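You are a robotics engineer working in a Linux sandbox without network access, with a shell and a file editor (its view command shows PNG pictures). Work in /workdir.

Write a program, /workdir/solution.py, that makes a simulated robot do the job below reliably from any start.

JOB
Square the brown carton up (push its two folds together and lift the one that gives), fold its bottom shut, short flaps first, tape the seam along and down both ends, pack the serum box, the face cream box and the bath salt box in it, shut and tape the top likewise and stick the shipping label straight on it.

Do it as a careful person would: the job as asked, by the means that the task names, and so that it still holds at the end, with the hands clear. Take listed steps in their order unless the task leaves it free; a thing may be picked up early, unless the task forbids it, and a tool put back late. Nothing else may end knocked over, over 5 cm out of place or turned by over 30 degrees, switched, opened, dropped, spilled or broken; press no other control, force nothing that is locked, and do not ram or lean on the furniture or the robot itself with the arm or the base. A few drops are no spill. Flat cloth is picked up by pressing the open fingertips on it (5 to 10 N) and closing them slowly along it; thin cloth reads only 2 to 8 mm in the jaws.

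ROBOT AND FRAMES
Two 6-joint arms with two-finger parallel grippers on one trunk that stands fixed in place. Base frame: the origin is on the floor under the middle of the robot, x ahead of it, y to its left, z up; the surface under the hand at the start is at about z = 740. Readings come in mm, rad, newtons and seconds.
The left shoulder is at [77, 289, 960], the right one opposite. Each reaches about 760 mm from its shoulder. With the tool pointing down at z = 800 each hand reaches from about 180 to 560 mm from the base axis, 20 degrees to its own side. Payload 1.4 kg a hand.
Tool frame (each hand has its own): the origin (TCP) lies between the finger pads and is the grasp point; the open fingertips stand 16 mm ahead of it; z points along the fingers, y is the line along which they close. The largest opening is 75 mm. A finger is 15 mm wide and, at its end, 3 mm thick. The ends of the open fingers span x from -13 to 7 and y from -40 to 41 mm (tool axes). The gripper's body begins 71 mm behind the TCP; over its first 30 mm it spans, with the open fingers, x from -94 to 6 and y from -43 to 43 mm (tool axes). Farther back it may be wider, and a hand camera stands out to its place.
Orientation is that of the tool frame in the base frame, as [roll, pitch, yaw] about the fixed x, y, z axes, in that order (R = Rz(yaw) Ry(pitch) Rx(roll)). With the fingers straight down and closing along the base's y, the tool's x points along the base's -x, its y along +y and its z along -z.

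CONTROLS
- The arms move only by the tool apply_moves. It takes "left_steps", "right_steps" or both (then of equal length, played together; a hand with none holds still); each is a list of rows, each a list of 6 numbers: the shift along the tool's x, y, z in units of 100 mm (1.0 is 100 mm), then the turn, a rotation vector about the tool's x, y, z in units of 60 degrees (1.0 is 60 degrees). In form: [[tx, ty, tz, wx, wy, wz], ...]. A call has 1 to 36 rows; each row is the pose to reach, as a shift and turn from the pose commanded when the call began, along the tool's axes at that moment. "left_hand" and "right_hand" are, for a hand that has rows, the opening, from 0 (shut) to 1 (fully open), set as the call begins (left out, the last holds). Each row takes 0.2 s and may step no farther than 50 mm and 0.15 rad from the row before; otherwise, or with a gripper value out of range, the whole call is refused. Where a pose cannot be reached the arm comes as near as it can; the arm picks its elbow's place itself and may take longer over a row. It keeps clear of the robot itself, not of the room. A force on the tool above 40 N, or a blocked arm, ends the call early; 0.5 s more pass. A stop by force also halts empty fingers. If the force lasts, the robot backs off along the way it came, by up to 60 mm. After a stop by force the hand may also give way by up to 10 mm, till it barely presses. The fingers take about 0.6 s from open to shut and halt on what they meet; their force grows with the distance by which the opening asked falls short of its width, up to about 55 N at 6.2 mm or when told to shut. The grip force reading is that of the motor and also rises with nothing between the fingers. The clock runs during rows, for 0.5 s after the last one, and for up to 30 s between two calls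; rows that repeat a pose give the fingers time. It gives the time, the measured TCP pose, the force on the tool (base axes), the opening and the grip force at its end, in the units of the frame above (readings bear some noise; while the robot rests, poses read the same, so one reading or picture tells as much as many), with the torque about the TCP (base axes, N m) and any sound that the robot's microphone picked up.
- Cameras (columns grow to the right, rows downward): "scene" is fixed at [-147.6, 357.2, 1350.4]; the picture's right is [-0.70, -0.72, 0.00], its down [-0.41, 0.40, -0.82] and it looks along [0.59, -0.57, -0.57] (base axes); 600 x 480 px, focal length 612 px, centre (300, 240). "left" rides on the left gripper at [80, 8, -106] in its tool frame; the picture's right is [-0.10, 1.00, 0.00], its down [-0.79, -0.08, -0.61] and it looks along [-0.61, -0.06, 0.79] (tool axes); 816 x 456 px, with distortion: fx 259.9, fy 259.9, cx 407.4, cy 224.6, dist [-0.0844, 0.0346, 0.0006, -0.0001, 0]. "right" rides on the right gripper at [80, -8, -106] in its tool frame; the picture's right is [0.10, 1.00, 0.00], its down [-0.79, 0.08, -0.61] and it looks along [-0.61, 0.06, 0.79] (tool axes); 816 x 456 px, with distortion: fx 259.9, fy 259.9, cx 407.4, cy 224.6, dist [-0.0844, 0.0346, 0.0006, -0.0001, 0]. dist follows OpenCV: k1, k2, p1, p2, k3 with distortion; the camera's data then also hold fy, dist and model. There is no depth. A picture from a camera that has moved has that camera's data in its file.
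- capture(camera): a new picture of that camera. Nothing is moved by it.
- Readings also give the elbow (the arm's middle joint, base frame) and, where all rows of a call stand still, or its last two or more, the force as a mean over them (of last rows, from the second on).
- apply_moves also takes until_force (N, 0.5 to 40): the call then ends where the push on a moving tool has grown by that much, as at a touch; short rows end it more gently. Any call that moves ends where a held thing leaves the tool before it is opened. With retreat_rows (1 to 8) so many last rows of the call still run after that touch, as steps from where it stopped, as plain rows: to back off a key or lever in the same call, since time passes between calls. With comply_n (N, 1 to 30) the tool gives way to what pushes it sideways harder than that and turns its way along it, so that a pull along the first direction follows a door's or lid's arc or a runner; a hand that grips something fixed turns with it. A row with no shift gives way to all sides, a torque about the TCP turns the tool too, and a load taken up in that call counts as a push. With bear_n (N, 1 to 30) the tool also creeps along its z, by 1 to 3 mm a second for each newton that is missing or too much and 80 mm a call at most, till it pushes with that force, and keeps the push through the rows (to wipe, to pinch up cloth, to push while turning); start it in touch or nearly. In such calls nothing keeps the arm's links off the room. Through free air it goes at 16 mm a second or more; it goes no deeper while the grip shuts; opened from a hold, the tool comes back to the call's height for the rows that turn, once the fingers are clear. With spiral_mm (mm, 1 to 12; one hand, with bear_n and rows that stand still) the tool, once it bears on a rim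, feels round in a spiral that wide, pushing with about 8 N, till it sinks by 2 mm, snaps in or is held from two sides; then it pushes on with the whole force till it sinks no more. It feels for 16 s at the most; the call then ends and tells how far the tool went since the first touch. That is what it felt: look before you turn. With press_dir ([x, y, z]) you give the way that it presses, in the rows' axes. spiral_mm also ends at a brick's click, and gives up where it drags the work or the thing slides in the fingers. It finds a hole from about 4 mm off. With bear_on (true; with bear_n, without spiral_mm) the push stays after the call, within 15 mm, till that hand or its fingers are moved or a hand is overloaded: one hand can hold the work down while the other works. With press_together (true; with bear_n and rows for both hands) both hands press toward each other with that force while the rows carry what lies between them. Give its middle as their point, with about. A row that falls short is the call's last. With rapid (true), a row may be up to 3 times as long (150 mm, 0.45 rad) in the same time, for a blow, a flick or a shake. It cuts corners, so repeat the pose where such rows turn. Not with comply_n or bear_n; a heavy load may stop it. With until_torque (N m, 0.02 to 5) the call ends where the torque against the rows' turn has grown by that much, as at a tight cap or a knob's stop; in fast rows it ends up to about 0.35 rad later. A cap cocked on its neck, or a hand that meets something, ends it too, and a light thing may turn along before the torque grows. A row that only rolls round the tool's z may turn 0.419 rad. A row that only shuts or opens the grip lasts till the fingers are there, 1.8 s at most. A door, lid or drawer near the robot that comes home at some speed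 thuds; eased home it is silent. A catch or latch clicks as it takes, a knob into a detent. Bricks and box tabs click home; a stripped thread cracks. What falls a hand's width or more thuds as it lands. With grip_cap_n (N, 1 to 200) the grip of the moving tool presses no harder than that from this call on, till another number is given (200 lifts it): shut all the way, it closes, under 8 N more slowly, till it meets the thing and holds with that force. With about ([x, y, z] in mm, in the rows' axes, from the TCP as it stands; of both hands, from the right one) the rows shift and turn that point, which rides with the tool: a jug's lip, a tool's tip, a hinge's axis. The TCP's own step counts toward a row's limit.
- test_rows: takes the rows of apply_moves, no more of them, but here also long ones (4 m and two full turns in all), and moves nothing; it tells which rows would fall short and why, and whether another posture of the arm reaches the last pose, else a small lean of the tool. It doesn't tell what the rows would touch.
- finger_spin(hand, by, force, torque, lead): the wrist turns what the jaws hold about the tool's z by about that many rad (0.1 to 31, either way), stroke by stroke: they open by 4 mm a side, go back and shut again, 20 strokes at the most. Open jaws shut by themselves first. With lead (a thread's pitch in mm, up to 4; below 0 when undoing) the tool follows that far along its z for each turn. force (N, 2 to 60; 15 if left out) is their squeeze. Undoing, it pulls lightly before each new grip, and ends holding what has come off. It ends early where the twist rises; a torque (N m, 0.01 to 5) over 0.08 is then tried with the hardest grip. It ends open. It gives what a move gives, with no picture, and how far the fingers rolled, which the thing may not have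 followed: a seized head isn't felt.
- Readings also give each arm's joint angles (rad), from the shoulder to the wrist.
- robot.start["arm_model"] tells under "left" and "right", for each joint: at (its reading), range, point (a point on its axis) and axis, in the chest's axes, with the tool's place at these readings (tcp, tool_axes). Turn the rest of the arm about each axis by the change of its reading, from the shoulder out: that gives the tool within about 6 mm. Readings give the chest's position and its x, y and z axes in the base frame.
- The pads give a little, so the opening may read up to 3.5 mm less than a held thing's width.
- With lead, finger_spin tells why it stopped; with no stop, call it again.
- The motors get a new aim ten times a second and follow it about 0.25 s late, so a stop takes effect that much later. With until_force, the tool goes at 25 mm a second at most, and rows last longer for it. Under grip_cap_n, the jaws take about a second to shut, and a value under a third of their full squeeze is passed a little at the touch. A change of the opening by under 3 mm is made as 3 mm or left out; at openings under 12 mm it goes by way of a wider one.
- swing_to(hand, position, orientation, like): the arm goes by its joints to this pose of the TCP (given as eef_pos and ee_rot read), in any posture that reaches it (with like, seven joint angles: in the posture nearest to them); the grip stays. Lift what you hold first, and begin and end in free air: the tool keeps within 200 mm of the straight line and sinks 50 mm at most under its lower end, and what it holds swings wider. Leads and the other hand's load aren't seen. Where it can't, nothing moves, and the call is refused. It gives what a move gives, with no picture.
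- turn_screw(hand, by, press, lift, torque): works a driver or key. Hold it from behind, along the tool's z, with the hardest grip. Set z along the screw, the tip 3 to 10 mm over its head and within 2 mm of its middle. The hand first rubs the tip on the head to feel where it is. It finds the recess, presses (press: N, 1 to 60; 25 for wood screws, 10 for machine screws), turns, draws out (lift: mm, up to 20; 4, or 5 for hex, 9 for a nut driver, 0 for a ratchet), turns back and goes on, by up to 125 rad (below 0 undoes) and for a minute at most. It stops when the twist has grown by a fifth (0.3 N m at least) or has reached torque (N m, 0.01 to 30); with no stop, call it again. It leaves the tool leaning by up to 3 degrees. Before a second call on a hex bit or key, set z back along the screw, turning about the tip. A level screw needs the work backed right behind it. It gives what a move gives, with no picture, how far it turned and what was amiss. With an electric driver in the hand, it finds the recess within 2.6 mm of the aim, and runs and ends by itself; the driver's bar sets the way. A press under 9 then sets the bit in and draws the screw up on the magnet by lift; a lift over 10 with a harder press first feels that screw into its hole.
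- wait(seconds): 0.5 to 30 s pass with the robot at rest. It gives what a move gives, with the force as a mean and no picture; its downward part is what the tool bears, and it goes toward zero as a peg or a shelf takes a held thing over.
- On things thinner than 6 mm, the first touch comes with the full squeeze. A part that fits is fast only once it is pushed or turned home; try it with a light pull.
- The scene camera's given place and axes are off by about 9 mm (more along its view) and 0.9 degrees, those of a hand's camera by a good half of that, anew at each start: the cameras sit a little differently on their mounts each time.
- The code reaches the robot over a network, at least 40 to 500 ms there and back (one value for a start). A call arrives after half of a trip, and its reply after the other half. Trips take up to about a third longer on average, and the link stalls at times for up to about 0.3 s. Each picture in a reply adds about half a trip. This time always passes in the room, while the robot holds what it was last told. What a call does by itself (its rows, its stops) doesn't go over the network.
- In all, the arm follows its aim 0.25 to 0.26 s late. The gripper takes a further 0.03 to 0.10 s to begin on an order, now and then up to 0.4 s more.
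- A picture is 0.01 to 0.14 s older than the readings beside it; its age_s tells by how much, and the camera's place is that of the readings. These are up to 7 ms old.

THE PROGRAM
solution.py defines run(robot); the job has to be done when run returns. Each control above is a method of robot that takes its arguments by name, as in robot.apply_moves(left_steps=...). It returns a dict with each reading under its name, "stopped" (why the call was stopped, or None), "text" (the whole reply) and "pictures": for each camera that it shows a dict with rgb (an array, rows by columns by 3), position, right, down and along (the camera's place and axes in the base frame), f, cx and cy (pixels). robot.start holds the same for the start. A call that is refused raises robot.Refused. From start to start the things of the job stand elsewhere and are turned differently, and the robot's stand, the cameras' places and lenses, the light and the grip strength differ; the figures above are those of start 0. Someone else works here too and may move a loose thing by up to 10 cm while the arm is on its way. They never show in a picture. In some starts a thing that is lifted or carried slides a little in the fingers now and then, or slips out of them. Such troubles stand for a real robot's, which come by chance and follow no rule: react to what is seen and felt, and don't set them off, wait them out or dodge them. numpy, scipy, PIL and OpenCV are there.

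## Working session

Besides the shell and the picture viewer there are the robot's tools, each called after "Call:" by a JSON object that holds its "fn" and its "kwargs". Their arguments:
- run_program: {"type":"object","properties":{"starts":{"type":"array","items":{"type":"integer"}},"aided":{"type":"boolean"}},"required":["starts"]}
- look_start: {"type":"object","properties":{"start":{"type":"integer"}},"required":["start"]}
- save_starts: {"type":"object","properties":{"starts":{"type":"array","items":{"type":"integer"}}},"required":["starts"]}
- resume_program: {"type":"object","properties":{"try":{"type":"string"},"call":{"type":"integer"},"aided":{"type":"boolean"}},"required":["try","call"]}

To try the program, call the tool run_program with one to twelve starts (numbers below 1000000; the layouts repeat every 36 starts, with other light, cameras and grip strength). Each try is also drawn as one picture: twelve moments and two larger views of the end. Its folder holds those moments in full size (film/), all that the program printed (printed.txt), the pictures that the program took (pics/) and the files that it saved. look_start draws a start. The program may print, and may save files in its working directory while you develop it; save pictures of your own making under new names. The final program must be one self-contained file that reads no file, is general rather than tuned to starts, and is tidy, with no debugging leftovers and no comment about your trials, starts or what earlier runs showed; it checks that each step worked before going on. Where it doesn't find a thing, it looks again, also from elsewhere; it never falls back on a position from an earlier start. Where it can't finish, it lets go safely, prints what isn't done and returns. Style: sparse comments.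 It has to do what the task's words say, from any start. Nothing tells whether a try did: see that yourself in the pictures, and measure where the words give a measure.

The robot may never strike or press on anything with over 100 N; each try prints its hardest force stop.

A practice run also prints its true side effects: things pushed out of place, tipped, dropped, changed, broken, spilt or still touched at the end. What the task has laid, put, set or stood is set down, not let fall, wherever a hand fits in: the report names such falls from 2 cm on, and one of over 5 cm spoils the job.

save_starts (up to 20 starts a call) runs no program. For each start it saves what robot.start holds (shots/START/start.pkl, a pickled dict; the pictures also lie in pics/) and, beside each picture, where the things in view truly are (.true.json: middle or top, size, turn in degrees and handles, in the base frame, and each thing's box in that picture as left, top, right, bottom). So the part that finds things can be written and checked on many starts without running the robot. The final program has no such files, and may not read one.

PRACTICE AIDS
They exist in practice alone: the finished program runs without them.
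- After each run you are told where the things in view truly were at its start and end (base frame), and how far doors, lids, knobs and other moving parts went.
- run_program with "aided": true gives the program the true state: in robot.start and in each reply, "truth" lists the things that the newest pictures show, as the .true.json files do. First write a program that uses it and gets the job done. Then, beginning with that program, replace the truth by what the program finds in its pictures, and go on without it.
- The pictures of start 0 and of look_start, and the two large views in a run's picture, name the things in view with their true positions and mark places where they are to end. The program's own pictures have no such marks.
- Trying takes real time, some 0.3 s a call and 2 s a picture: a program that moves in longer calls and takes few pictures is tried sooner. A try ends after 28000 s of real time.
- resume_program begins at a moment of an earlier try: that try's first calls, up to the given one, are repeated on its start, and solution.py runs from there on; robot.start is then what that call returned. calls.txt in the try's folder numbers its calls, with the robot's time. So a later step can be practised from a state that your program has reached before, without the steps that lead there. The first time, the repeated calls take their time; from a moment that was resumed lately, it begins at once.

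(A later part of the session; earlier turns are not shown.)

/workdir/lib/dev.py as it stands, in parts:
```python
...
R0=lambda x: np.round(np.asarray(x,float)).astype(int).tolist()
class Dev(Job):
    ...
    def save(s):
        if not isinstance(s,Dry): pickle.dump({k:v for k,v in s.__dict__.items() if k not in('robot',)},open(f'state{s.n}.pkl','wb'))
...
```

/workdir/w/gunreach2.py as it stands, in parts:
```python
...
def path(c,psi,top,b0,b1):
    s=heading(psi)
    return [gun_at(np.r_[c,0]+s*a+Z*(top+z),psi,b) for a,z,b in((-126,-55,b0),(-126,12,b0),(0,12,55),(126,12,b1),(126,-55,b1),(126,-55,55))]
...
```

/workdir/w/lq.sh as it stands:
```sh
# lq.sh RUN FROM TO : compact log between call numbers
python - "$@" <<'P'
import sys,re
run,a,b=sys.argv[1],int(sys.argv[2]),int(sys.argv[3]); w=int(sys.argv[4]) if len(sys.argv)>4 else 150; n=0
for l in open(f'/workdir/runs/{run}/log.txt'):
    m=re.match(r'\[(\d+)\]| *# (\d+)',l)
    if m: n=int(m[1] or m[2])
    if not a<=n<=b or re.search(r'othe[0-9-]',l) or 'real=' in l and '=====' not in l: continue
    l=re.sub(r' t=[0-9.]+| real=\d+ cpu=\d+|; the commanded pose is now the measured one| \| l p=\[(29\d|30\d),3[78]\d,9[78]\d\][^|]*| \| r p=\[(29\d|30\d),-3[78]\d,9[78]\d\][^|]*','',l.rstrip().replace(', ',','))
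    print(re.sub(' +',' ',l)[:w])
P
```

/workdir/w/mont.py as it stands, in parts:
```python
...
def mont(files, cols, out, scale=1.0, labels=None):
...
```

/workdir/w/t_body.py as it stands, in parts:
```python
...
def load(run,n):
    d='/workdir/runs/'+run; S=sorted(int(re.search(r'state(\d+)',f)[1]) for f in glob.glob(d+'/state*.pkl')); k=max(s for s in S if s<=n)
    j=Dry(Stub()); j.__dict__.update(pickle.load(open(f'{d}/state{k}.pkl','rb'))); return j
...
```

```bash
cd /workdir; cat lib/dev.py; sed -n 86,104p runs/091_start9/calls.txt | cut -c1-400; ls runs/091_start9 runs/091_start9/film | head -60
```

```text
"""Development-only helpers: logging, truth comparison, dry runs."""
import sys, pickle, time, os, zlib
sys.path.insert(0,'/workdir/w')
from j_job import *
np.set_printoptions(precision=1,suppress=True,linewidth=200)
TRUE={"flat carton":("brown carton",0),"gun":("red tape gun",0),"label":("shipping label",90),**{n:(n,0) for n in SIZES}}
R1=lambda x: np.round(np.asarray(x,float),1).tolist()
R0=lambda x: np.round(np.asarray(x,float)).astype(int).tolist()
class Dev(Job):
    fallback=True; n=0; t=0; G=np.eye(4); truth={}; nview=0
    def __init__(s,robot):
        super().__init__(robot); s.all_truth={t['name']:t for t in robot.start.get('truth',[])}; s.t0=time.time()
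    def logged(s,step=None):
        out,sys.stdout=sys.stdout,open('log.txt','w',buffering=1)
        try: (step or s.run)()
        except BaseException:
            import traceback; print(traceback.format_exc())
        finally: sys.stdout=out
        L=[l for l in open('log.txt').read().split('\n') if any(k in l for k in ('failed','RETRY','MOVED','AGAIN','done','Error'))]
        print(f'calls {s.n} t {s.t} truth used',open('log.txt').read().count('TRUTH USED'),*[l.strip()[:70] for l in L[-5:]],sep=' | ')
    def resume(s,state):
        s.__dict__.update(pickle.load(open('/workdir/runs/'+state+'.pkl','rb'))); s.n=int(state.split('state')[1])
        s.robot.start['pictures']=pickle.load(open('/workdir/shots/%d/start.pkl'%(int(re.search(r'start(\d+)',state)[1])%36),'rb'))['pictures']
        for a in s.arms.values(): a.__dict__.setdefault('gripping',False)
        return s
    def call(s,name,**args):
        r=super().call(name,**args); s.n+=1; s.t=r.get('t',s.t)
        if r.get('truth'): s.truth={**s.truth,**{t['name']:t for t in r['truth']}}; s.all_truth.update(s.truth)
        extra=[l for l in r['text'].split('\n') if l and not l.startswith(('left_','right_','chest','t:','stops so far','stopped')) and 'allow a turn' not in l and name!='capture']
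        extra=[e for e in extra if not e.startswith('heard: rip')]
        if r['stopped'] or extra: print('   #',s.n,r['stopped'] or '',*[e[:160] for e in extra],flush=True)
        return r
    def works(s,name,step):
        print(f'[{s.n}] t={s.t} real={time.time()-s.t0:.0f} cpu={time.process_time():.0f}',end=''); s.save(); return super().works(name,step)
    def save(s):
        if not isinstance(s,Dry): pickle.dump({k:v for k,v in s.__dict__.items() if k not in('robot',)},open(f'state{s.n}.pkl','wb'))
    def look(s,*hands):
        s.truth={}; return super().look(*hands)
    def log(s,kind,views,**more):
        V=[]
        for v in views:
            d=copy.copy(v.__dict__); d['png']=cv2.imencode('.png',d.pop('rgb'))[1]; d.pop('log'); d.pop('free'); V.append(d)
        pickle.dump(dict(kind=kind,views=V,truth=s.truth,G=s.G,things=s.things(),places=s.places,carton=s.carton,**more),open(f'log{s.n}_{kind}.pkl','wb')); s.save()
    def true_place(s,name,truth=None):
        n,d=TRUE[name]; t=(truth or s.truth).get(n)
        if t: return np.r_[put(s.G,t['centre'])[:2],t['yaw']+d+bearing(s.G[:,0])]
    def surveyed(s,found,views):
        N=[n for n in found if s.true_place(n,s.all_truth) is not None and n!='gun' and is_sure(n,*found[n][1:])]
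        if len(N)>1:
            A=np.array([s.true_place(n,s.all_truth)[:2] for n in N]); B=np.array([found[n][0][:2] for n in N]); a,b=A-A.mean(0),B-B.mean(0)
            th=np.degrees(np.arctan2((a[:,0]*b[:,1]-a[:,1]*b[:,0]).sum(),(a*b).sum()))
            s.G=pose(np.r_[B.mean(0),0],rot(Z,th))@pose(np.r_[-A.mean(0),0]); print('    gauge',R0(B.mean(0)-A.mean(0)),R1(th),'edge',s.edge)
        for n,f in found.items():
            t=s.true_place(n,s.all_truth); print('   ',n,R0(f[0]),None if t is None else R1(np.r_[(f[0]-t)[:2],wrap(f[0][2]-t[2],SHAPES[n].period)]),np.round(f[1:],2).tolist())
        s.truth=s.all_truth; s.log('survey',views,edge=s.edge,clutter=s.clutter)
    def spotted(s,name,views,span,turn,p,marks,close=False):
        t=s.true_place(name); s.log('spot',views,name=name,span=span,turn=turn,p=p,marks=marks,true=t); e=None
        if t is not None: e=np.r_[(p-t)[:2],wrap(p[2]-t[2],SHAPES[name].period)]
        print(f'[{s.n}] spot',name,span,R0(p),'err',None if e is None else R0(e),np.round(marks,2).tolist(),flush=True)
        if s.fallback and not close and e is not None and (np.abs(e*[1,1,2]).max()>14 or not is_sure(name,*marks)) and np.abs(t-s.places[name])[:2].max()<span:
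            print('    TRUTH USED'); return p-e,(1,99,1)
        return p,marks
    def true_carton(s,c=None):
        c=c or s.carton; T=s.truth; end='bottom' if c.rim>900 else 'top'
        fl={k:T.get(f'brown carton {k} {end} flap') for k in('left','right','front','back')}; fl={k:t for k,t in fl.items() if t}
        lg=[k for k in('front','back') if k in fl]; sh=[k for k in('left','right') if k in fl]
        if not lg or not sh or len(lg)+len(sh)<3: return None
        piv={k:put(s.G,t['pivot']) for k,t in fl.items()}; ax={k:spun(s.G,t['axis']) for k,t in fl.items()}
        mid=np.mean([piv[k] for k in (lg if len(lg)==2 else sh)],0)
        u=unit(piv['left']-piv['right']) if len(sh)==2 else unit(ax[lg[0]]); u=u*np.sign(u@c.u); yaw=bearing(u); v=heading(yaw+90)
        lying=abs(ax[sh[0]][2])>.3; up=Z if lying else v
        w=unit(piv['front']-piv['back']) if len(lg)==2 else unit(ax[sh[0]]); w=w*np.sign(w@up); shear=np.degrees(np.arcsin(w@u))
        ang=dict(c.angle)
        for k in sh: ang['R' if (piv[k]-mid)@u>0 else 'L']=fl[k]['now']
        for k in lg: ang['B' if (piv[k]-mid)@up>0 else 'F']=fl[k]['now']
        if lying!=isinstance(c,Lying): print('    TRUE lying',lying); return None
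        if lying: mid=mid+(50.5 if len(lg)==2 else 46.5)*v-76.7*w
        elif abs(mid[2]-c.rim)>12: print('    TRUE rim',mid[2]); return None
        return np.r_[mid[:2],yaw,shear,[ang[k] for k in 'LRFB']]
    def tracked(s,views,span,turn,fits):
        c,share,count=max(fits,key=lambda f:f[1]); p=c.state; t=s.true_carton(c); k=c
        for k in [f[0] for f in fits if t is None and type(f[0])!=type(c)][:1]: t=s.true_carton(k)
        s.log('track',views,span=span,turn=turn,p=p,marks=(share,count),true=t,found=c,kind_true=k)
        print(f'[{s.n}] t={s.t} track',type(c).__name__,R0(p),'err',None if t is None else R0(p-t),round(share,2),count,len(fits),flush=True)
        if s.fallback and t is not None and (np.abs((p-t)*[1,1,2,2,.6,.6,.7,.7]).max()>14 or k is not c):
            print('    TRUTH USED'); return k.at(t),1,99
        return c,share,count
    def tape_seen(s,views,seam,ends):
        print(f'[{s.n}] TAPE',np.round([seam,*ends],2).tolist(),flush=True); s.log('tape',views,p=s.carton.state,true=None)
    def confirmed(s,views,p,share,count):
        t=s.true_carton(); s.log('confirm',views,p=p,marks=(share,count),true=t)
        print(f'[{s.n}] confirm',R0((p-s.carton.state)[:3]),round(share,2),count,'true',None if t is None else R0((t-s.carton.state)[:3]),flush=True)
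    def show(s,tag=''):
        o=f'[{s.n}] t={s.t} {tag}'
        for h,a in s.arms.items():
            o+=f' | {h[0]} p={R0(a.at[:3,3])} e={R0(a.at[:3,3]-a.goal[:3,3])}/{np.degrees(apart(a.at,a.goal)[1]):.0f} W={R0(a.exerted())} o={a.opening}'
        print(o.replace(', ',','),flush=True)
    def roller(s,tag):
        c=s.carton; d=put(s.right.at,s.right.lever)-c.point(0,0); G=s.right.at@inv(s.grasp)
        print(f'[{s.n}] {tag} roller',round(d@c.u),round(d@c.v),round(d[2]),'beta',round(np.degrees(np.arctan2(-G[2,0],G[:3,0]@c.u))),'skew',round(np.degrees(np.arcsin(G[:3,2]@c.u))),round(np.degrees(np.arcsin(G[2,2]))),'F',R0(s.right.exerted()@np.c_[c.u,c.v,Z]),flush=True)
class Stub:
    class Refused(Exception): pass
    def __init__(s): s.start=pickle.load(open('/workdir/shots/19/start.pkl','rb'))
class Dry(Dev):
    """no robot: the arms arrive where they're told and the things stay as believed"""
    quiet=True
    def call(s,name,**args):
        s.n+=1
        if name=='apply_moves':
            k=max(len(v) for kk,v in args.items() if kk.endswith('_steps')); s.t=round(s.t+k*.2+.9,1)
            for a in s.arms.values():
                a.q=a.aim; a.opening=a.width
            if s.right.width==0 and s.fake: s.right.opening=s.fake
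            if s.left.width==0 and s.fake: s.left.opening=s.fake
        return {'stopped':None,'text':'heard: rip, snap','pictures':{}}
    fake=0
    def pick(s,hand,name,grasp): s.fake=SIZES[name][1]; super().pick(hand,name,grasp); s.fake=0
    def take_gun(s,*g): s.fake=22; super().take_gun(*g); s.fake=0
    def look(s,*hands): s.t+=.5*len(hands); s.nview+=len(hands); return []
    def spot(s,*a,**k): return True
    def glimpse(s,n,*h): s.look(*h); return True
    def track(s,*o,**k): s.sight(corners(*s.carton.bulk()[0],22),**k)
    def check_tape(s): s.track(rise=50,swings=(0,100)); s.taped=True; d=(s.right.goal@s.right.mount)[:3,3]-s.carton.point(0,0); print('    eye',R0([d@s.carton.u,d@s.carton.v,d[2]]))
    def track_squared(s): s.track()
    def approach_carton(s,go,hands): go(); s.look(*hands)
    def find_label(s): s.sight(corners(*s.carton.bulk()[0],0),rise=70); s.label_place=np.r_[s.carton.point(0,37)[:2],s.carton.yaw]
    def show(s,tag=''): pass
    def roller(s,tag): pass
    def survey(s):
        D=pickle.load(open(f'/workdir/w/layout{s.layout}.pkl','rb')); s.places=dict(D['T']); s.edge=D['edge']; s.clutter=D['cl']+[box([500,{0:-944,1:-854,9:-794,17:-896,30:-797,32:-860}.get(int(s.layout),-980)-100,900],np.eye(3),[800,100,700])]
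        s.places['label'][2]=wrap(s.places['label'][2],180)
        s.travel(UNSEEN,**{h:fk(h,SURVEY[-1]) for h in HANDS})
    def curve(s,*a,**k):
        Q,short=super().curve(*a,**k)
        if short>8: print('    CURVE short',round(float(short)),sys._getframe(2).f_code.co_name,sys._getframe(3).f_code.co_name,sys._getframe(4).f_code.co_name)
        return Q,short
if __name__=='__main__':
    for k in sys.argv[1:]:
        print('######## layout',k); j=Dry(Stub()); j.layout=k; j.run(); print('views',j.nview,'calls',j.n,'t',j.t)
86 196.3 s apply_moves
87 197.8 s apply_moves
88 202.9 s apply_moves
89 203.2 s capture
90 203.7 s capture
91 210.8 s apply_moves
92 214.6 s apply_moves
93 214.9 s capture
94 215.3 s capture
95 217.2 s apply_moves
96 219.8 s apply_moves
97 222.3 s apply_moves
98 228.4 s apply_moves
99 230.0 s apply_moves
100 231.6 s apply_moves
101 235.7 s apply_moves
102 235.9 s capture
103 236.3 s capture
104 243.5 s apply_moves
runs/091_start9:
calls.txt
film
film.png
log.txt
log103_track.pkl
log106_track.pkl
log109_track.pkl
log115_track.pkl
log118_track.pkl
log121_track.pkl
log126_spot.pkl
log135_spot.pkl
log28_survey.pkl
log30_spot.pkl
log39_spot.pkl
log42_spot.pkl
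log50_spot.pkl
log53_spot.pkl
log61_spot.pkl
log64_spot.pkl
log80_track.pkl
log82_confirm.pkl
log90_track.pkl
log94_confirm.pkl
pics
printed.txt
solution.py
state0.pkl
state103.pkl
state106.pkl
state109.pkl
state115.pkl
state118.pkl
state121.pkl
state124.pkl
state126.pkl
state135.pkl
state28.pkl
state30.pkl
state39.pkl
state42.pkl
state50.pkl
state53.pkl
state61.pkl
state64.pkl
state80.pkl
state82.pkl
state90.pkl
state94.pkl

runs/091_start9/film:
00_0s.png
01_23s.png
02_36s.png
03_83s.png
04_108s.png
05_122s.png
06_148s.png
07_170s.png
```

```bash
cd /workdir; for s in 0 3 4 5 7 9 11 17 23 30 32; do echo "--- $s"; grep -A6 -E " led " runs/091_start$s/log.txt | grep -vE "way " | head -5 | cut -c1-190; grep -B8 -m1 " led " runs/091_start$s/log.txt | grep -E "track|pair|confirm" | cut -c1-150; done
```

```text
--- 0
[97] t=213.6 led | l p=[518,-143,971] e=[0,-2,3]/1 W=[0,1,0] o=2.9 | r p=[403,-276,964] e=[-2,1,-3]/1 W=[-1,0,1] o=2.9
    TRUE lying True
[102] t=220.8 track Carton [450, -143, -76, 14, 82, 2, -12, -12] err None 0.1 173 5
[89] t=193.0 track Carton [481, -229, -40, 2, -1, 2, -2, 3] err [7, 2, 0, 0, 0, 2, -2, 1] 0.51 158 1
    pair 63 l:reac4.1,trun13.2,cart1.5,room5.1 r:reac2.1,trun7.7,cart2.1,room7.8
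[93] confirm [-4, 4, -2] 0.69 56 true [-7, -2, 0]
--- 3
[108] t=268.4 led | l p=[518,-142,969] e=[0,-1,1]/1 W=[0,1,0] o=2.9 | r p=[404,-276,966] e=[-1,1,-2]/1 W=[0,0,1] o=2.9
    TRUE lying True
[113] t=275.9 track Carton [356, -197, -73, 13, -13, 1, -13, -11] err None 0.13 125 5
[97] t=228.7 track Carton [499, -229, -39, 10, 3, -1, 2, -2] err [1, 1, 0, 0, 4, -1, 1, -3] 0.41 158 6
[100] t=235.4 track Carton [499, -229, -39, 7, 1, -3, 0, 2] err [1, 2, 0, -3, 2, -3, -1, 1] 0.45 309 6
    pair 59 l:reac3.1,trun13.2,cart1.5,room6.1 r:reac1.8,trun7.7,cart2.2,room7.8
[104] confirm [6, -1, 0] 0.49 64 true [-1, -2, 0]
--- 4
[110] t=248.2 led | l p=[504,-208,971] e=[-1,-3,3]/1 W=[0,1,0] o=2.9 | r p=[380,-331,965] e=[0,0,-2]/0 W=[-1,0,1] o=2.8
    TRUE lying True
[116] t=258.4 track Carton [430, -207, -71, 5, -16, -4, -11, -12] err None 0.21 101 5
[102] t=225.1 track Carton [461, -269, -52, 3, 1, -3, -2, 1] err [5, 4, 0, 2, 1, -3, -3, 0] 0.55 159 1
    pair 69 l:reac1.2,trun13.2,cart1.6,room4.5 r:reac1.8,trun6.3,cart2.2,room7.8
[106] confirm [0, -2, -2] 0.6 61 true [-5, -4, 0]
--- 5
[90] t=229.7 led | l p=[297,380,979] e=[-3,0,-1]/0 W=[0,0,1] o=0.0 | r p=[409,-265,967] e=[-1,0,-2]/1 W=[0,0,1] o=2.9
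[95] t=238.2 track Carton [469, -216, -48, 3, 0, -1, 3, -3] err [3, -1, 0, -1, 1, -1, 3, 2] 0.5 157 1
    pair 77 l:reac1.3,trun6.6,cart0.0,room2.3 r:reac1.2,trun5.7,cart2.8,room7.7
[98] confirm [5, -6, 1] 0.36 74 true [5, 22, -8]
--
[81] t=191.1 track Carton [495, -191, -39, 6, 0, -2, -2, -7] err [8, 0, 0, 1, 1, -2, -2, -2] 0.37 302 6
[85] t=203.9 track Carton [492, -191, -40, 4, 1, 0, 0, -4] err [6, 0, -2, -1, 2, 0, 0, 1] 0.32 482 6
[87] confirm [-6, -3, 1] 0.75 47 true [-6, 0, 2]
--- 7
[101] t=220.8 led | l p=[517,-143,968] e=[-1,-2,0]/1 W=[0,0,0] o=2.8 | r p=[403,-276,965] e=[-2,1,-3]/1 W=[0,0,1] o=2.8
    TRUE lying True
[106] t=227.4 track Carton [406, -299, -24, 1, -35, 96, -9, 106] err None 0.11 94 5
[93] t=197.5 track Carton [489, -238, -39, 13, 3, -5, 0, 0] err [0, 0, -1, 0, 4, -5, 0, 0] 0.57 146 3
    pair 54 l:reac2.3,trun13.2,cart1.5,room6.0 r:reac1.7,trun7.7,cart2.2,room7.8
[97] confirm [1, 3, 1] 0.63 55 true [0, 0, 1]
--- 9
[98] t=228.4 led | l p=[518,-144,970] e=[0,-3,2]/0 W=[0,0,0] o=2.8 | r p=[403,-276,964] e=[-2,1,-4]/0 W=[-1,0,1] o=2.8
    TRUE lying True
[103] t=235.7 track Carton [355, -137, -75, 2, -16, -7, -24, -16] err None 0.11 98 5
[90] t=202.9 track Carton [488, -205, -38, 4, 2, -5, 0, -3] err [5, 1, 0, -1, 3, -5, -1, -2] 0.48 165 4
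    pair 72 l:reac4.2,trun13.2,cart1.6,room6.8 r:reac1.6,trun7.7,cart2.2,room7.8
[94] confirm [-3, 2, -1] 0.67 54 true [-5, -1, 0]
--- 11
[99] t=238.6 led | l p=[518,-144,969] e=[-1,-3,1]/1 W=[0,1,0] o=3.0 | r p=[402,-275,965] e=[-3,1,-3]/0 W=[-1,0,1] o=2.8
    TRUE lying True
[104] t=245.6 track Carton [500, -251, -36, -1, 94, 106, 106, 106] err None 0.1 173 5
[91] t=211.6 track Carton [500, -240, -37, 11, 0, -2, 1, -1] err [5, -2, 0, 2, 1, -2, 0, -2] 0.45 165 6
    pair 59 l:reac1.7,trun13.2,cart1.6,room5.0 r:reac1.6,trun7.7,cart2.1,room7.8
[95] confirm [-4, 7, -2] 0.68 52 true [-5, 2, 0]
--- 17
[80] t=209.5 led | l p=[517,-143,968] e=[-1,-3,0]/0 W=[0,1,0] o=2.9 | r p=[438,-313,966] e=[0,1,-2]/0 W=[-1,0,1] o=2.9
[85] t=217.4 track Carton [471, -219, -48, 1, -1, -2, -14, -12] err [4, -2, 0, 1, -1, -2, -2, 0] 0.56 173 1
    pair 108 l:reac1.5,trun7.6,flap1.8,room4.8 r:reac0.4,trun13.2,flap0.8,room4.5
[88] confirm [0, -1, 0] 0.5 134 true [-4, 2, 0]
[89] t=231.4 in | l p=[373,-162,893] e=[2,-3,6]/1 W=[0,0,-3] o=74.9 | r p=[514,-321,891] e=[-2,1,0]/1 W=[0,-1,-2] o=74.6
[73] t=189.0 track Carton [465, -201, -49, 8, -1, 0, 0, 0] err [3, -1, 0, 0, -1, 0, 0, -1] 0.69 149 1
    pair 68 l:reac3.9,trun13.2,cart1.7,room6.0 r:reac1.2,trun9.0,cart2.3,room7.8
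[76] confirm [-2, 2, 0] 0.73 47 true [-3, 1, 0]
--- 23
[112] t=238.4 led | l p=[463,-124,967] e=[-1,0,-4]/0 W=[0,1,0] o=0.0 | r p=[386,-313,963] e=[-4,0,-5]/1 W=[0,0,1] o=2.7
[117] t=246.1 track Carton [487, -291, -50, 16, 2, -1, -9, 5] err [7, 3, 0, 1, 1, -1, -7, 5] 0.59 162 2
    pair 93 l:reac1.8,trun8.0,cart0.3,room3.1 r:reac2.1,trun6.8,cart2.5,room7.8
[120] confirm [-4, 1, 0] 0.55 62 true [-7, -3, 0]
[124] t=267.6 led | l p=[462,-123,966] e=[-1,1,-6]/1 W=[0,0,0] o=0.0 | r p=[386,-313,962] e=[-4,0,-5]/1 W=[0,1,2] o=2.7
[105] t=217.0 track Carton [500, -276, -44, 15, -2, -4, -3, 3] err [4, 3, 0, 1, -1, -4, -3, 3] 0.55 157 3
    pair 86 l:reac1.8,trun8.0,cart0.6,room3.4 r:reac1.8,trun6.8,cart2.1,room7.8
[108] confirm [1, 1, 0] 0.6 62 true [-4, -3, 0]
--- 30
[95] t=201.0 led | l p=[519,-143,968] e=[1,-2,0]/1 W=[0,1,0] o=3.0 | r p=[437,-315,965] e=[-2,-1,-3]/1 W=[0,0,1] o=2.6
    TRUE lying True
[101] t=210.3 track Carton [559, -165, -62, 15, 4, 1, -7, -12] err None 0.14 121 5
[88] t=182.3 track Carton [463, -206, -47, 0, -1, -1, 1, -2] err [2, -3, 0, -2, 1, -1, 1, -3] 0.49 153 1
    pair 77 l:reac4.1,trun13.2,cart1.7,room5.3 r:reac1.2,trun9.1,cart2.3,room7.1
[91] confirm [2, 1, 0] 0.83 46 true [-2, 3, 0]
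--- 32
[118] t=238.9 led | l p=[519,-143,970] e=[1,-3,2]/1 W=[0,1,0] o=2.6 | r p=[405,-277,967] e=[0,-1,-1]/0 W=[0,0,0] o=2.6
    TRUE lying True
[123] t=245.4 track Carton [561, -112, -56, 12, -6, -8, -8, -12] err None 0.13 96 5
[110] t=218.3 track Carton [483, -218, -36, 3, 1, -3, 0, -1] err [4, -3, 0, -1, 2, -3, 0, -3] 0.57 155 1
    pair 68 l:reac3.8,trun13.2,cart1.6,room7.4 r:reac1.9,trun7.7,cart2.1,room7.8
[114] confirm [-4, 3, -1] 0.71 57 true [-4, 3, 0]
```

```bash
cd /workdir; ls runs/091_start9/film runs/091_start0/film runs/091_start3/film runs/091_start11/film runs/091_start4/film runs/091_start30/film runs/091_start32/film runs/091_start7/film| tr '\n' ' '; cat lib/b5_look.py
```

```text
runs/091_start0/film: 00_0s.png 01_11s.png 02_65s.png 03_76s.png 04_94s.png 05_109s.png 06_133s.png 07_158s.png 08_197s.png 09_221s.png 10_271s.png 11_304s.png  runs/091_start11/film: 00_0s.png 01_21s.png 02_35s.png 03_81s.png 04_105s.png 05_119s.png 06_150s.png 07_176s.png 08_220s.png 09_260s.png 10_292s.png 11_328s.png  runs/091_start3/film: 00_0s.png 01_23s.png 02_37s.png 03_86s.png 04_111s.png 05_130s.png 06_147s.png 07_176s.png 08_220s.png 09_268s.png 10_305s.png 11_365s.png  runs/091_start30/film: 00_0s.png 01_12s.png 02_33s.png 03_70s.png 04_87s.png 05_99s.png 06_116s.png 07_134s.png 08_174s.png 09_201s.png 10_253s.png 11_285s.png  runs/091_start32/film: 00_0s.png 01_19s.png 02_64s.png 03_76s.png 04_92s.png 05_113s.png 06_136s.png 07_168s.png 08_199s.png 09_223s.png 10_272s.png 11_318s.png  runs/091_start4/film: 00_0s.png 01_21s.png 02_35s.png 03_80s.png 04_99s.png 05_126s.png 06_142s.png 07_176s.png 08_217s.png 09_258s.png 10_298s.png 11_359s.png  runs/091_start7/film: 00_0s.png 01_20s.png 02_66s.png 03_77s.png 04_95s.png 05_113s.png 06_138s.png 07_177s.png 08_215s.png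 09_240s.png 10_288s.png 11_332s.png  runs/091_start9/film: 00_0s.png 01_23s.png 02_36s.png 03_83s.png 04_108s.png 05_122s.png 06_148s.png 07_170s.png 08_211s.png 09_251s.png 10_286s.png 11_322s.png from b4_carton import *


# ---------------------------------------------------------------- looking

SIGHTLINES = orientations(-Z, 60, 10)
GAZES = frame([[0, -0.45, 1]] + [[s * x, y, 1] for x, y in ((0.4, -0.35), (0.75, -0.2), (0.9, 0.05)) for s in (-1, 1)], X)
UNSEEN = [box([600, 0, TABLE], np.eye(3), [430, 1200, 100]), box([900, 0, 900], np.eye(3), [280, 1200, 200])]


def is_sure(name, share, count, score):
    return count > 8 and share > 0.38 and score > (0.22 if name == "flat carton" else 0.6)


def strayed(p, last, period=360):
    return np.linalg.norm(p[:2] - last[:2]) + 1.5 * abs(wrap(p[2] - last[2], period))


class Finder(Mover):
    def __init__(self, robot):
        super().__init__(robot)
        self.places, self.clutter, self.carton, self.edge = {}, [], None, 150.0

    def things(self, *but):
        return self.clutter + [outline(name, p) for name, p in self.places.items() if name not in but]

    def room(self, *but):
        return TOP + self.things(*but)

    def around(self, *but):
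        return self.room(*but) + (self.carton.bulk() if self.carton else [])

    def reach(self, hand, T, opening=None):
        """One hand goes to T while the other makes way."""
        self.travel(self.around(), {} if opening is None else {hand: opening}, **{hand: T, OTHER[hand]: resting_pose(OTHER[hand])})

    def look(self, *hands):
        return [View(self.call("capture", camera=h)["pictures"][h], self.arms[h], self.arms[OTHER[h]]) for h in hands]

    def survey(self):
        """Looks the table over with both hands, calibrates the arms on these pictures and finds the things."""
        views = [View(self.robot.start["pictures"][h], self.arms[h], self.arms[OTHER[h]]) for h in HANDS]
        for q in SURVEY:
            self.travel(UNSEEN, **{h: fk(h, q) for h in HANDS})
            views += self.look(*HANDS)
        calibration = Calibration(views)
        calibration.solve()
        calibration.apply()
        balance(views)
        found = {name: find(views, name, [450, -150, 0], (260, 560), 180) for name in SHAPES}
        cloud = calibration.apply(levelling(views, {name: f[0] for name, f in found.items() if name != "label" and f[1] > 0.25}))
        found = {name: find(views, name, f[0], 15, 5) for name, f in found.items()}
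        self.places = {name: f[0] for name, f in found.items()}
        self.edge, side = table_edges(views)
        self.clutter = clutter(views, cloud, self.things(), self.edge) + [box([500, side - 100, 900], np.eye(3), [800, 100, 700])]
        self.surveyed(found, views)  #D
        for name, (_, *marks) in found.items():
            if not is_sure(name, *marks):
                self.locate(name)

    def viewpoint(self, hand, points, other, rise, swing):
        """A pose from which the hand's camera sees the points past its shut fingers, from rise degrees up."""
        arm, middle = self.arms[hand], points.mean(0)
        lens = View(self.robot.start["pictures"][hand], arm, None, 0.0)
        far = 1.7 * np.linalg.norm(points - middle, axis=1).max() + 60
        cameras = np.concatenate([pose(middle - k * far * SIGHTLINES[:, :, 2], SIGHTLINES @ gaze.T) for k in (0.8, 1.0, 1.25) for gaze in GAZES])
        w = Ways(arm, (cameras @ inv(arm.mount))[:, None])
        T = cameras[w.index]
        seen = pick_pixels(cv2.erode(lens.free, np.ones((15, 15))), lens.pixels((points - T[:, None, :3, 3]) @ T[:, :3, :3])).mean(1)
        wanted = heading(bearing(root(hand) - middle) + swing) * np.cos(np.radians(rise)) + np.sin(np.radians(rise)) * Z
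        side = T[:, :3, 3] - middle
        w.bonus += 4 * seen + 5 * unit(side) @ wanted - np.linalg.norm(side, axis=1) / far
        w.margins["reach"] = w.margins["reach"] + 0.4
        w.margins["other"] = (ball_gap(w.prune(1500).balls[:, 0], other) - 30) / 45
        return w.clear("room", self.around(), 35).best()[0]

    def sight(self, points, hands=HANDS, rise=62.0, swings=(0, 0)):
        """Pictures of the points from above, each hand's from a side that is swung round from its own."""
        goals = {h: resting_pose(h) for h in HANDS}
        for h in hands:
            other = self.arms[OTHER[h]]
            goals[h] = self.viewpoint(h, points, other.balls(other.solve(goals[other.hand])[0], 0.0), rise, swings[HANDS.index(h)])
        self.travel(self.around(), dict.fromkeys(hands, 0), **goals)
        return self.look(*hands)

    def spot(self, name, views, span, turn=180):
        """Whether the pictures show a thing near its last place; if so, its place is renewed."""
        p, *marks = find(views, name, self.places[name], span, turn, self.carton.bulk() if self.carton else ())
        p, marks = self.spotted(name, views, span, turn, p, marks)  #D
        if is_sure(name, *marks):
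            self.places[name] = p
        return is_sure(name, *marks)

    def glimpse(self, name, *hands):
        """Whether hands that are close to a thing see it in its place."""
        views = self.look(*hands)
        p, *marks = find(views, name, self.places[name], 50, 14, self.carton.bulk() if self.carton else ())
        self.spotted(name, views, 50, 14, p, marks, True)  #D
        there = strayed(p, self.places[name], SHAPES[name].period) < 20 and marks[0] > 0.4
        if there and name != "flat carton":
            self.places[name] = p
        return there

    def locate(self, name):
        y = self.places[name][1]
        hands = HANDS if abs(y) < 350 else ["left" if y > 0 else "right"]
        for span, rise, swing in ((130, 68, 0), (200, 75, 60), (400, 55, -40)):
            if self.spot(name, self.sight(corners(*outline(name, self.places[name]), span / 3), hands, rise, (swing, -swing)), span):
                return self.places[name]
        raise Failed(f"the {name} is not to be seen")

    def approach(self, name, go, hands, slack=12.0):
        """Goes to a thing and makes sure that it still lies there."""
        last = self.places[name]
        go()
        if not self.glimpse(name, *hands):
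            if strayed(self.locate(name), last, SHAPES[name].period) > slack:
                raise Moved(f"the {name} has moved")
            go()

    def likeliest(self, views, guesses, span, turn):
        fits = []
        for guess in guesses:
            fits.append(follow(views, guess, span, turn, self.things()))
            if fits[-1][1] > 0.47:
                break
        return self.tracked(views, span, turn, fits)  #D
        return max(fits, key=lambda f: f[1])

    def track(self, *others, rise=62, swings=(0, 0)):
        """Renews the carton's state; others are further ways in which it may have come to rest. Gives the pictures."""
        expected, views = self.carton, []
        guesses = [expected, *others, *expected.variants()]
        for span, turn, least, *side in ((110, 25, 0.43, rise, swings), (140, 45, 0.38, 70, (50, -50)), (200, 90, 0.28, 52, (-30, 30))):
            views += self.sight(corners(*guesses[0].bulk()[0], span / 5), HANDS, *side)
            found, share, count = self.likeliest(views, guesses, span, turn)
            agrees = type(found) is type(expected) and strayed(found.state, expected.state) < 12 and np.abs(found.state - expected.state)[4:].max() < 12
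            if share > (0.28 if agrees else least) and count > 40:
                self.carton = found
                return views
        raise Failed("the carton is not to be seen")

    def approach_carton(self, go, hands):
        """Goes to the carton and makes sure that it still stands there."""
        c = self.carton
        go()
        views = self.look(*hands)
        p, share, count = fit(views, c.model, c.state, c.spread, self.things(), (12, 8, 5, 3.5), c.faint)
        self.confirmed(views, p, share, count)  #D
        if count > 12 and (share < 0.4 or count > 25 and strayed(p, c.state) > 11):
            self.track()
            if strayed(self.carton.state, c.state) > 9:
                raise Moved("the carton has moved")
            self.carton = c
            go()

    def withdraw(self):
        """Stops all pushing and takes the empty hands back from whatever they touch."""
        free = [arm for arm in self.arms.values() if not len(arm.held)]
        with contextlib.suppress(Stopped):
            self.go(rows=3, **{h: arm.at for h, arm in self.arms.items()})
            self.go(hold=1, grips={arm.hand: min(arm.opening + 14, 75) for arm in free}, options=dict(grip_cap_n=200))
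        goals = {arm.hand: shifted(arm.at @ pose([0, 0, -45]), 18 * Z) for arm in free}
        with contextlib.suppress(Stopped):
            self.go(mm=15, **{h: T for h, T in goals.items() if self.arms[h].solve(T)[1] > 0.02})

    def persist(self, act, review, done=None, tries=4, passable=None):
        """Repeats act, and after it review, until done (or until act runs through). After the last try, passable is enough."""
        while tries > 0:
            if done and done():
                return
            try:
                tries -= 1
                act()
                if not done:
                    return
            except Moved as why:
                trace('MOVED', str(why))  #D
                tries += 0.7
                continue
            except Failed as why:
                trace('RETRY', str(why))  #D
                self.withdraw()
            try:
                review()
            except Stopped as why:
                trace('AGAIN', str(why))  #D
                self.withdraw()
                review()
        if not (done and done() or passable and passable()):
            raise Failed("it did not work in several tries")
```

```bash
cd /workdir; cat w/mont.py; python - <<'P'
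from PIL import Image
fs=['091_start3/film/09_268s','091_start30/film/09_201s','091_start0/film/09_221s','091_start4/film/09_258s']
ims=[Image.open(f'/workdir/runs/{f}.png').convert('RGB') for f in fs]
w,h=ims[0].size; print(w,h)
M=Image.new('RGB',(2*w,2*h))
for i,im in enumerate(ims): M.paste(im,(i%2*w,i//2*h))
M.save('/workdir/w/a.png')
P
```

```text
import sys, numpy as np, cv2
def mont(files, cols, out, scale=1.0, labels=None):
    ims=[cv2.imread(f) if isinstance(f,str) else f for f in files]
    ims=[cv2.resize(i,None,fx=scale,fy=scale,interpolation=cv2.INTER_AREA if scale<1 else cv2.INTER_CUBIC) for i in ims]
    h=max(i.shape[0] for i in ims); w=max(i.shape[1] for i in ims)
    rows=(len(ims)+cols-1)//cols
    M=np.zeros((rows*h,cols*w,3),np.uint8)
    for k,i in enumerate(ims):
        r,c=divmod(k,cols); M[r*h:r*h+i.shape[0],c*w:c*w+i.shape[1]]=i
        if labels: cv2.putText(M,str(labels[k]),(c*w+4,r*h+18),0,0.6,(0,255,0),2)
    cv2.imwrite(out,M)
if __name__=='__main__':
    out=sys.argv[1]; cols=int(sys.argv[2]); sc=float(sys.argv[3]); fs=sys.argv[4:]
    mont(fs,cols,out,sc,[f.split('/')[-1].split('.')[0] for f in fs])
640 400
```

View /workdir/w/a.png

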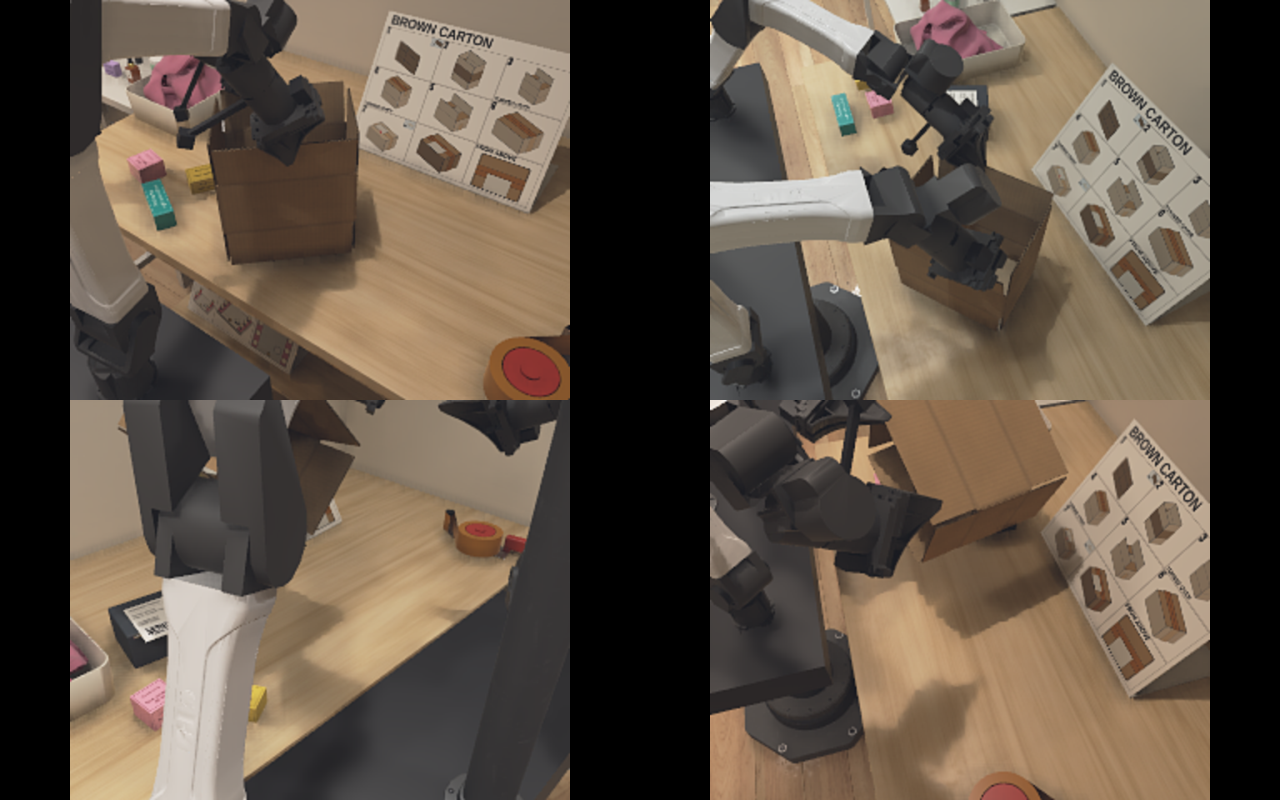

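```bash
cd /workdir/w; cat lload.py; cat > t_x.py <<'P'
import sys,pickle,cv2,numpy as np
sys.path.insert(0,'/workdir/lib'); from dev import *
from mont import mont
ims=[];lab=[]
for r,n in (('091_start9',103),('091_start0',102),('091_start30',101)):
    D=pickle.load(open(f'/workdir/runs/{r}/log{n}_track.pkl','rb'))
    S=pickle.load(open(f'/workdir/runs/{r}/state{n}.pkl','rb'))
    print(r,[(h,a.opening,R0(a.at[:3,3])) for h,a in S['arms'].items()])
    for k,t in D['truth'].items():
        if 'flap' in k and 'bottom' in k: print('  ',k,R0(t['centre']),t['now'])
    for v in D['views'][:2]: ims.append(cv2.imdecode(v['png'],1)[...,::-1].copy()); lab.append(r)
mont(ims,2,'a.png',0.8,lab)
P
python t_x.py
```

```text
import sys; sys.path.insert(0,'/workdir/lib'); sys.path.insert(0,'/workdir/w')
from dev import *
import glob,re
from vload import draw,crop
from mont import mont
np.set_printoptions(precision=1,suppress=True,linewidth=200)
def lload(f):
    D=pickle.load(open(f,'rb')); V=[]
    for d in D['views']:
        v=View.__new__(View); v.__dict__.update(d); v.rgb=cv2.imdecode(d['png'],1)
        v.log=(2048*cv2.GaussianBlur(np.log(v.rgb+np.float32(8)),(0,0),0.8)).astype(np.int16); v.place(v.T); V.append(v)
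    D['views']=V; D['tag']=re.sub(r'.*runs/(\d+)_start(\d+)/log(\d+).*',r'\1_\2@\3',f); return D
def logs(kind,pat='*'):
    return sorted(glob.glob(f'/workdir/runs/{pat}/log*_{kind}.pkl'),key=lambda f:[int(x) for x in re.findall(r'\d+',f)])
091_start9 [('left', 2.5, [346, -141, 1110]), ('right', 0.0, [263, -369, 1176])]
   brown carton back bottom flap [397, -206, 1065] -4.9
   brown carton left bottom flap [380, -70, 1057] -1.3
   brown carton front bottom flap [395, -118, 925] -12.0
   brown carton right bottom flap [419, -256, 938] -0.0
091_start0 [('left', 2.5, [333, -125, 1227]), ('right', 0.0, [273, -360, 1166])]
   brown carton back bottom flap [398, -166, 1175] -9.6
   brown carton left bottom flap [386, -28, 1186] -0.8
   brown carton front bottom flap [400, -57, 1048] -11.5
   brown carton right bottom flap [418, -195, 1039] 0.0
091_start30 [('left', 2.6, [331, -121, 1216]), ('right', 0.0, [357, -276, 1268])]
   brown carton back bottom flap [370, -178, 1162] -9.5
   brown carton left bottom flap [364, -40, 1173] -1.2
   brown carton front bottom flap [376, -68, 1035] -11.7
   brown carton right bottom flap [388, -206, 1025] -0.0
```

View /workdir/w/a.png

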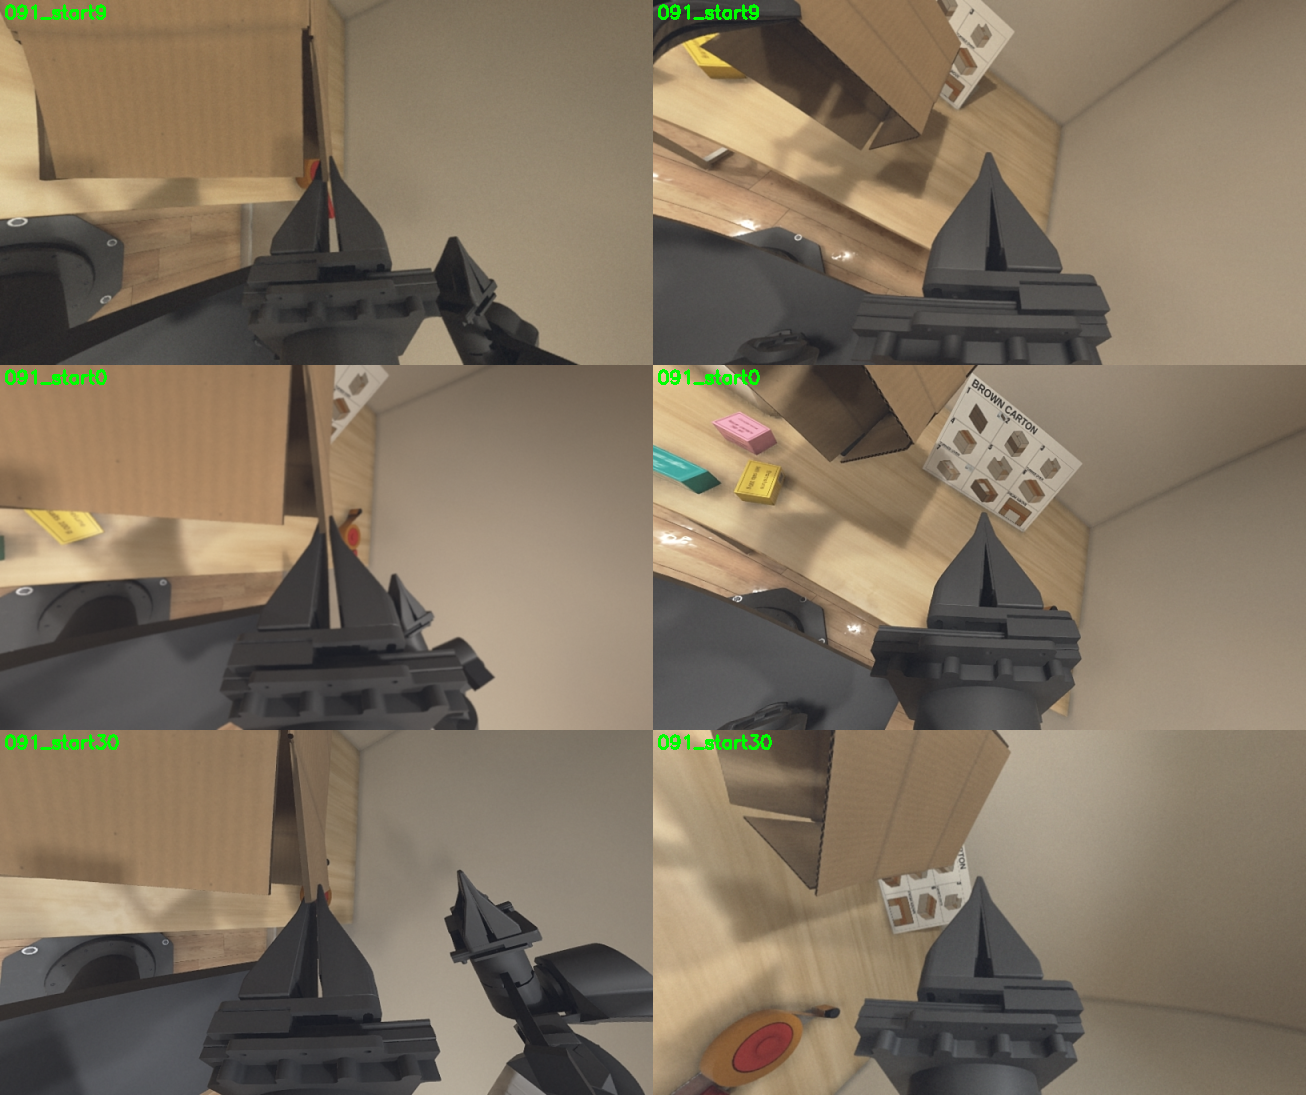

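```bash
cd /workdir; bash w/lq.sh 091_start5 81 135 170
```

```text
[81] track Carton [495,-191,-39,6,0,-2,-2,-7] err [8,0,0,1,1,-2,-2,-2] 0.37 302 6
[85] track Carton [492,-191,-40,4,1,0,0,-4] err [6,0,-2,-1,2,0,0,1] 0.32 482 6
[85] ===== folding its bottom shut
 way right r:reac1.2,trun11.6,cart2.1,room5.8
[87] confirm [-6,-3,1] 0.75 47 true [-6,0,2]
[90] led| r p=[409,-265,967] e=[-1,0,-2]/1 W=[0,0,1] o=2.9
[95] track Carton [469,-216,-48,3,0,-1,3,-3] err [3,-1,0,-1,1,-1,3,2] 0.5 157 1
 pair 77 l:reac1.3,trun6.6,cart0.0,room2.3 r:reac1.2,trun5.7,cart2.8,room7.7
[98] confirm [5,-6,1] 0.36 74 true [5,22,-8]
[102] track Carton [474,-198,-57,5,-2,0,4,-11] err [1,-4,0,0,0,0,4,-6] 0.55 157 1
 MOVED the carton has moved
 way left l:reac4.3,trun7.9,cart1.4,room7.3
[104] confirm [-2,3,0] 0.77 27 true [-1,4,0]
[107] led | l p=[394,-243,971] e=[-1,1,2]/0 W=[0,-1,-1] o=2.6
 TRUE lying True
[112] track Carton [542,-236,-52,13,4,1,8,-22] err None 0.11 150 5
 TRUE lying True
[115] track Carton [394,-297,-53,15,10,2,1,-14] err None 0.07 279 5
 TRUE lying True
[118] track Carton [291,-313,-89,4,-7,-2,-1,-9] err None 0.08 285 5
 RETRY the carton is not to be seen
 # 120 heard: thud
[124] track Carton [436,-109,-24,5,0,-1,3,-11] err [-19,-35,-18,-10,1,-1,8,-10] 0.2 118 5
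 TRUTH USED
 way right r:reac1.6,trun10.0,cart2.2,room4.4
[126] confirm [-5,-5,0] 0.78 37 true [0,0,0]
[129] led| r p=[397,-258,968] e=[-1,-2,-1]/1 W=[0,0,0] o=2.9
[134] track Carton [472,-215,-48,12,-1,1,-6,5] err [8,-2,0,1,0,1,1,5] 0.47 152 5
 pair 77 l:reac4.0,trun10.3,cart0.3,room1.0 r:reac1.7,trun7.7,cart2.2,room7.7
```

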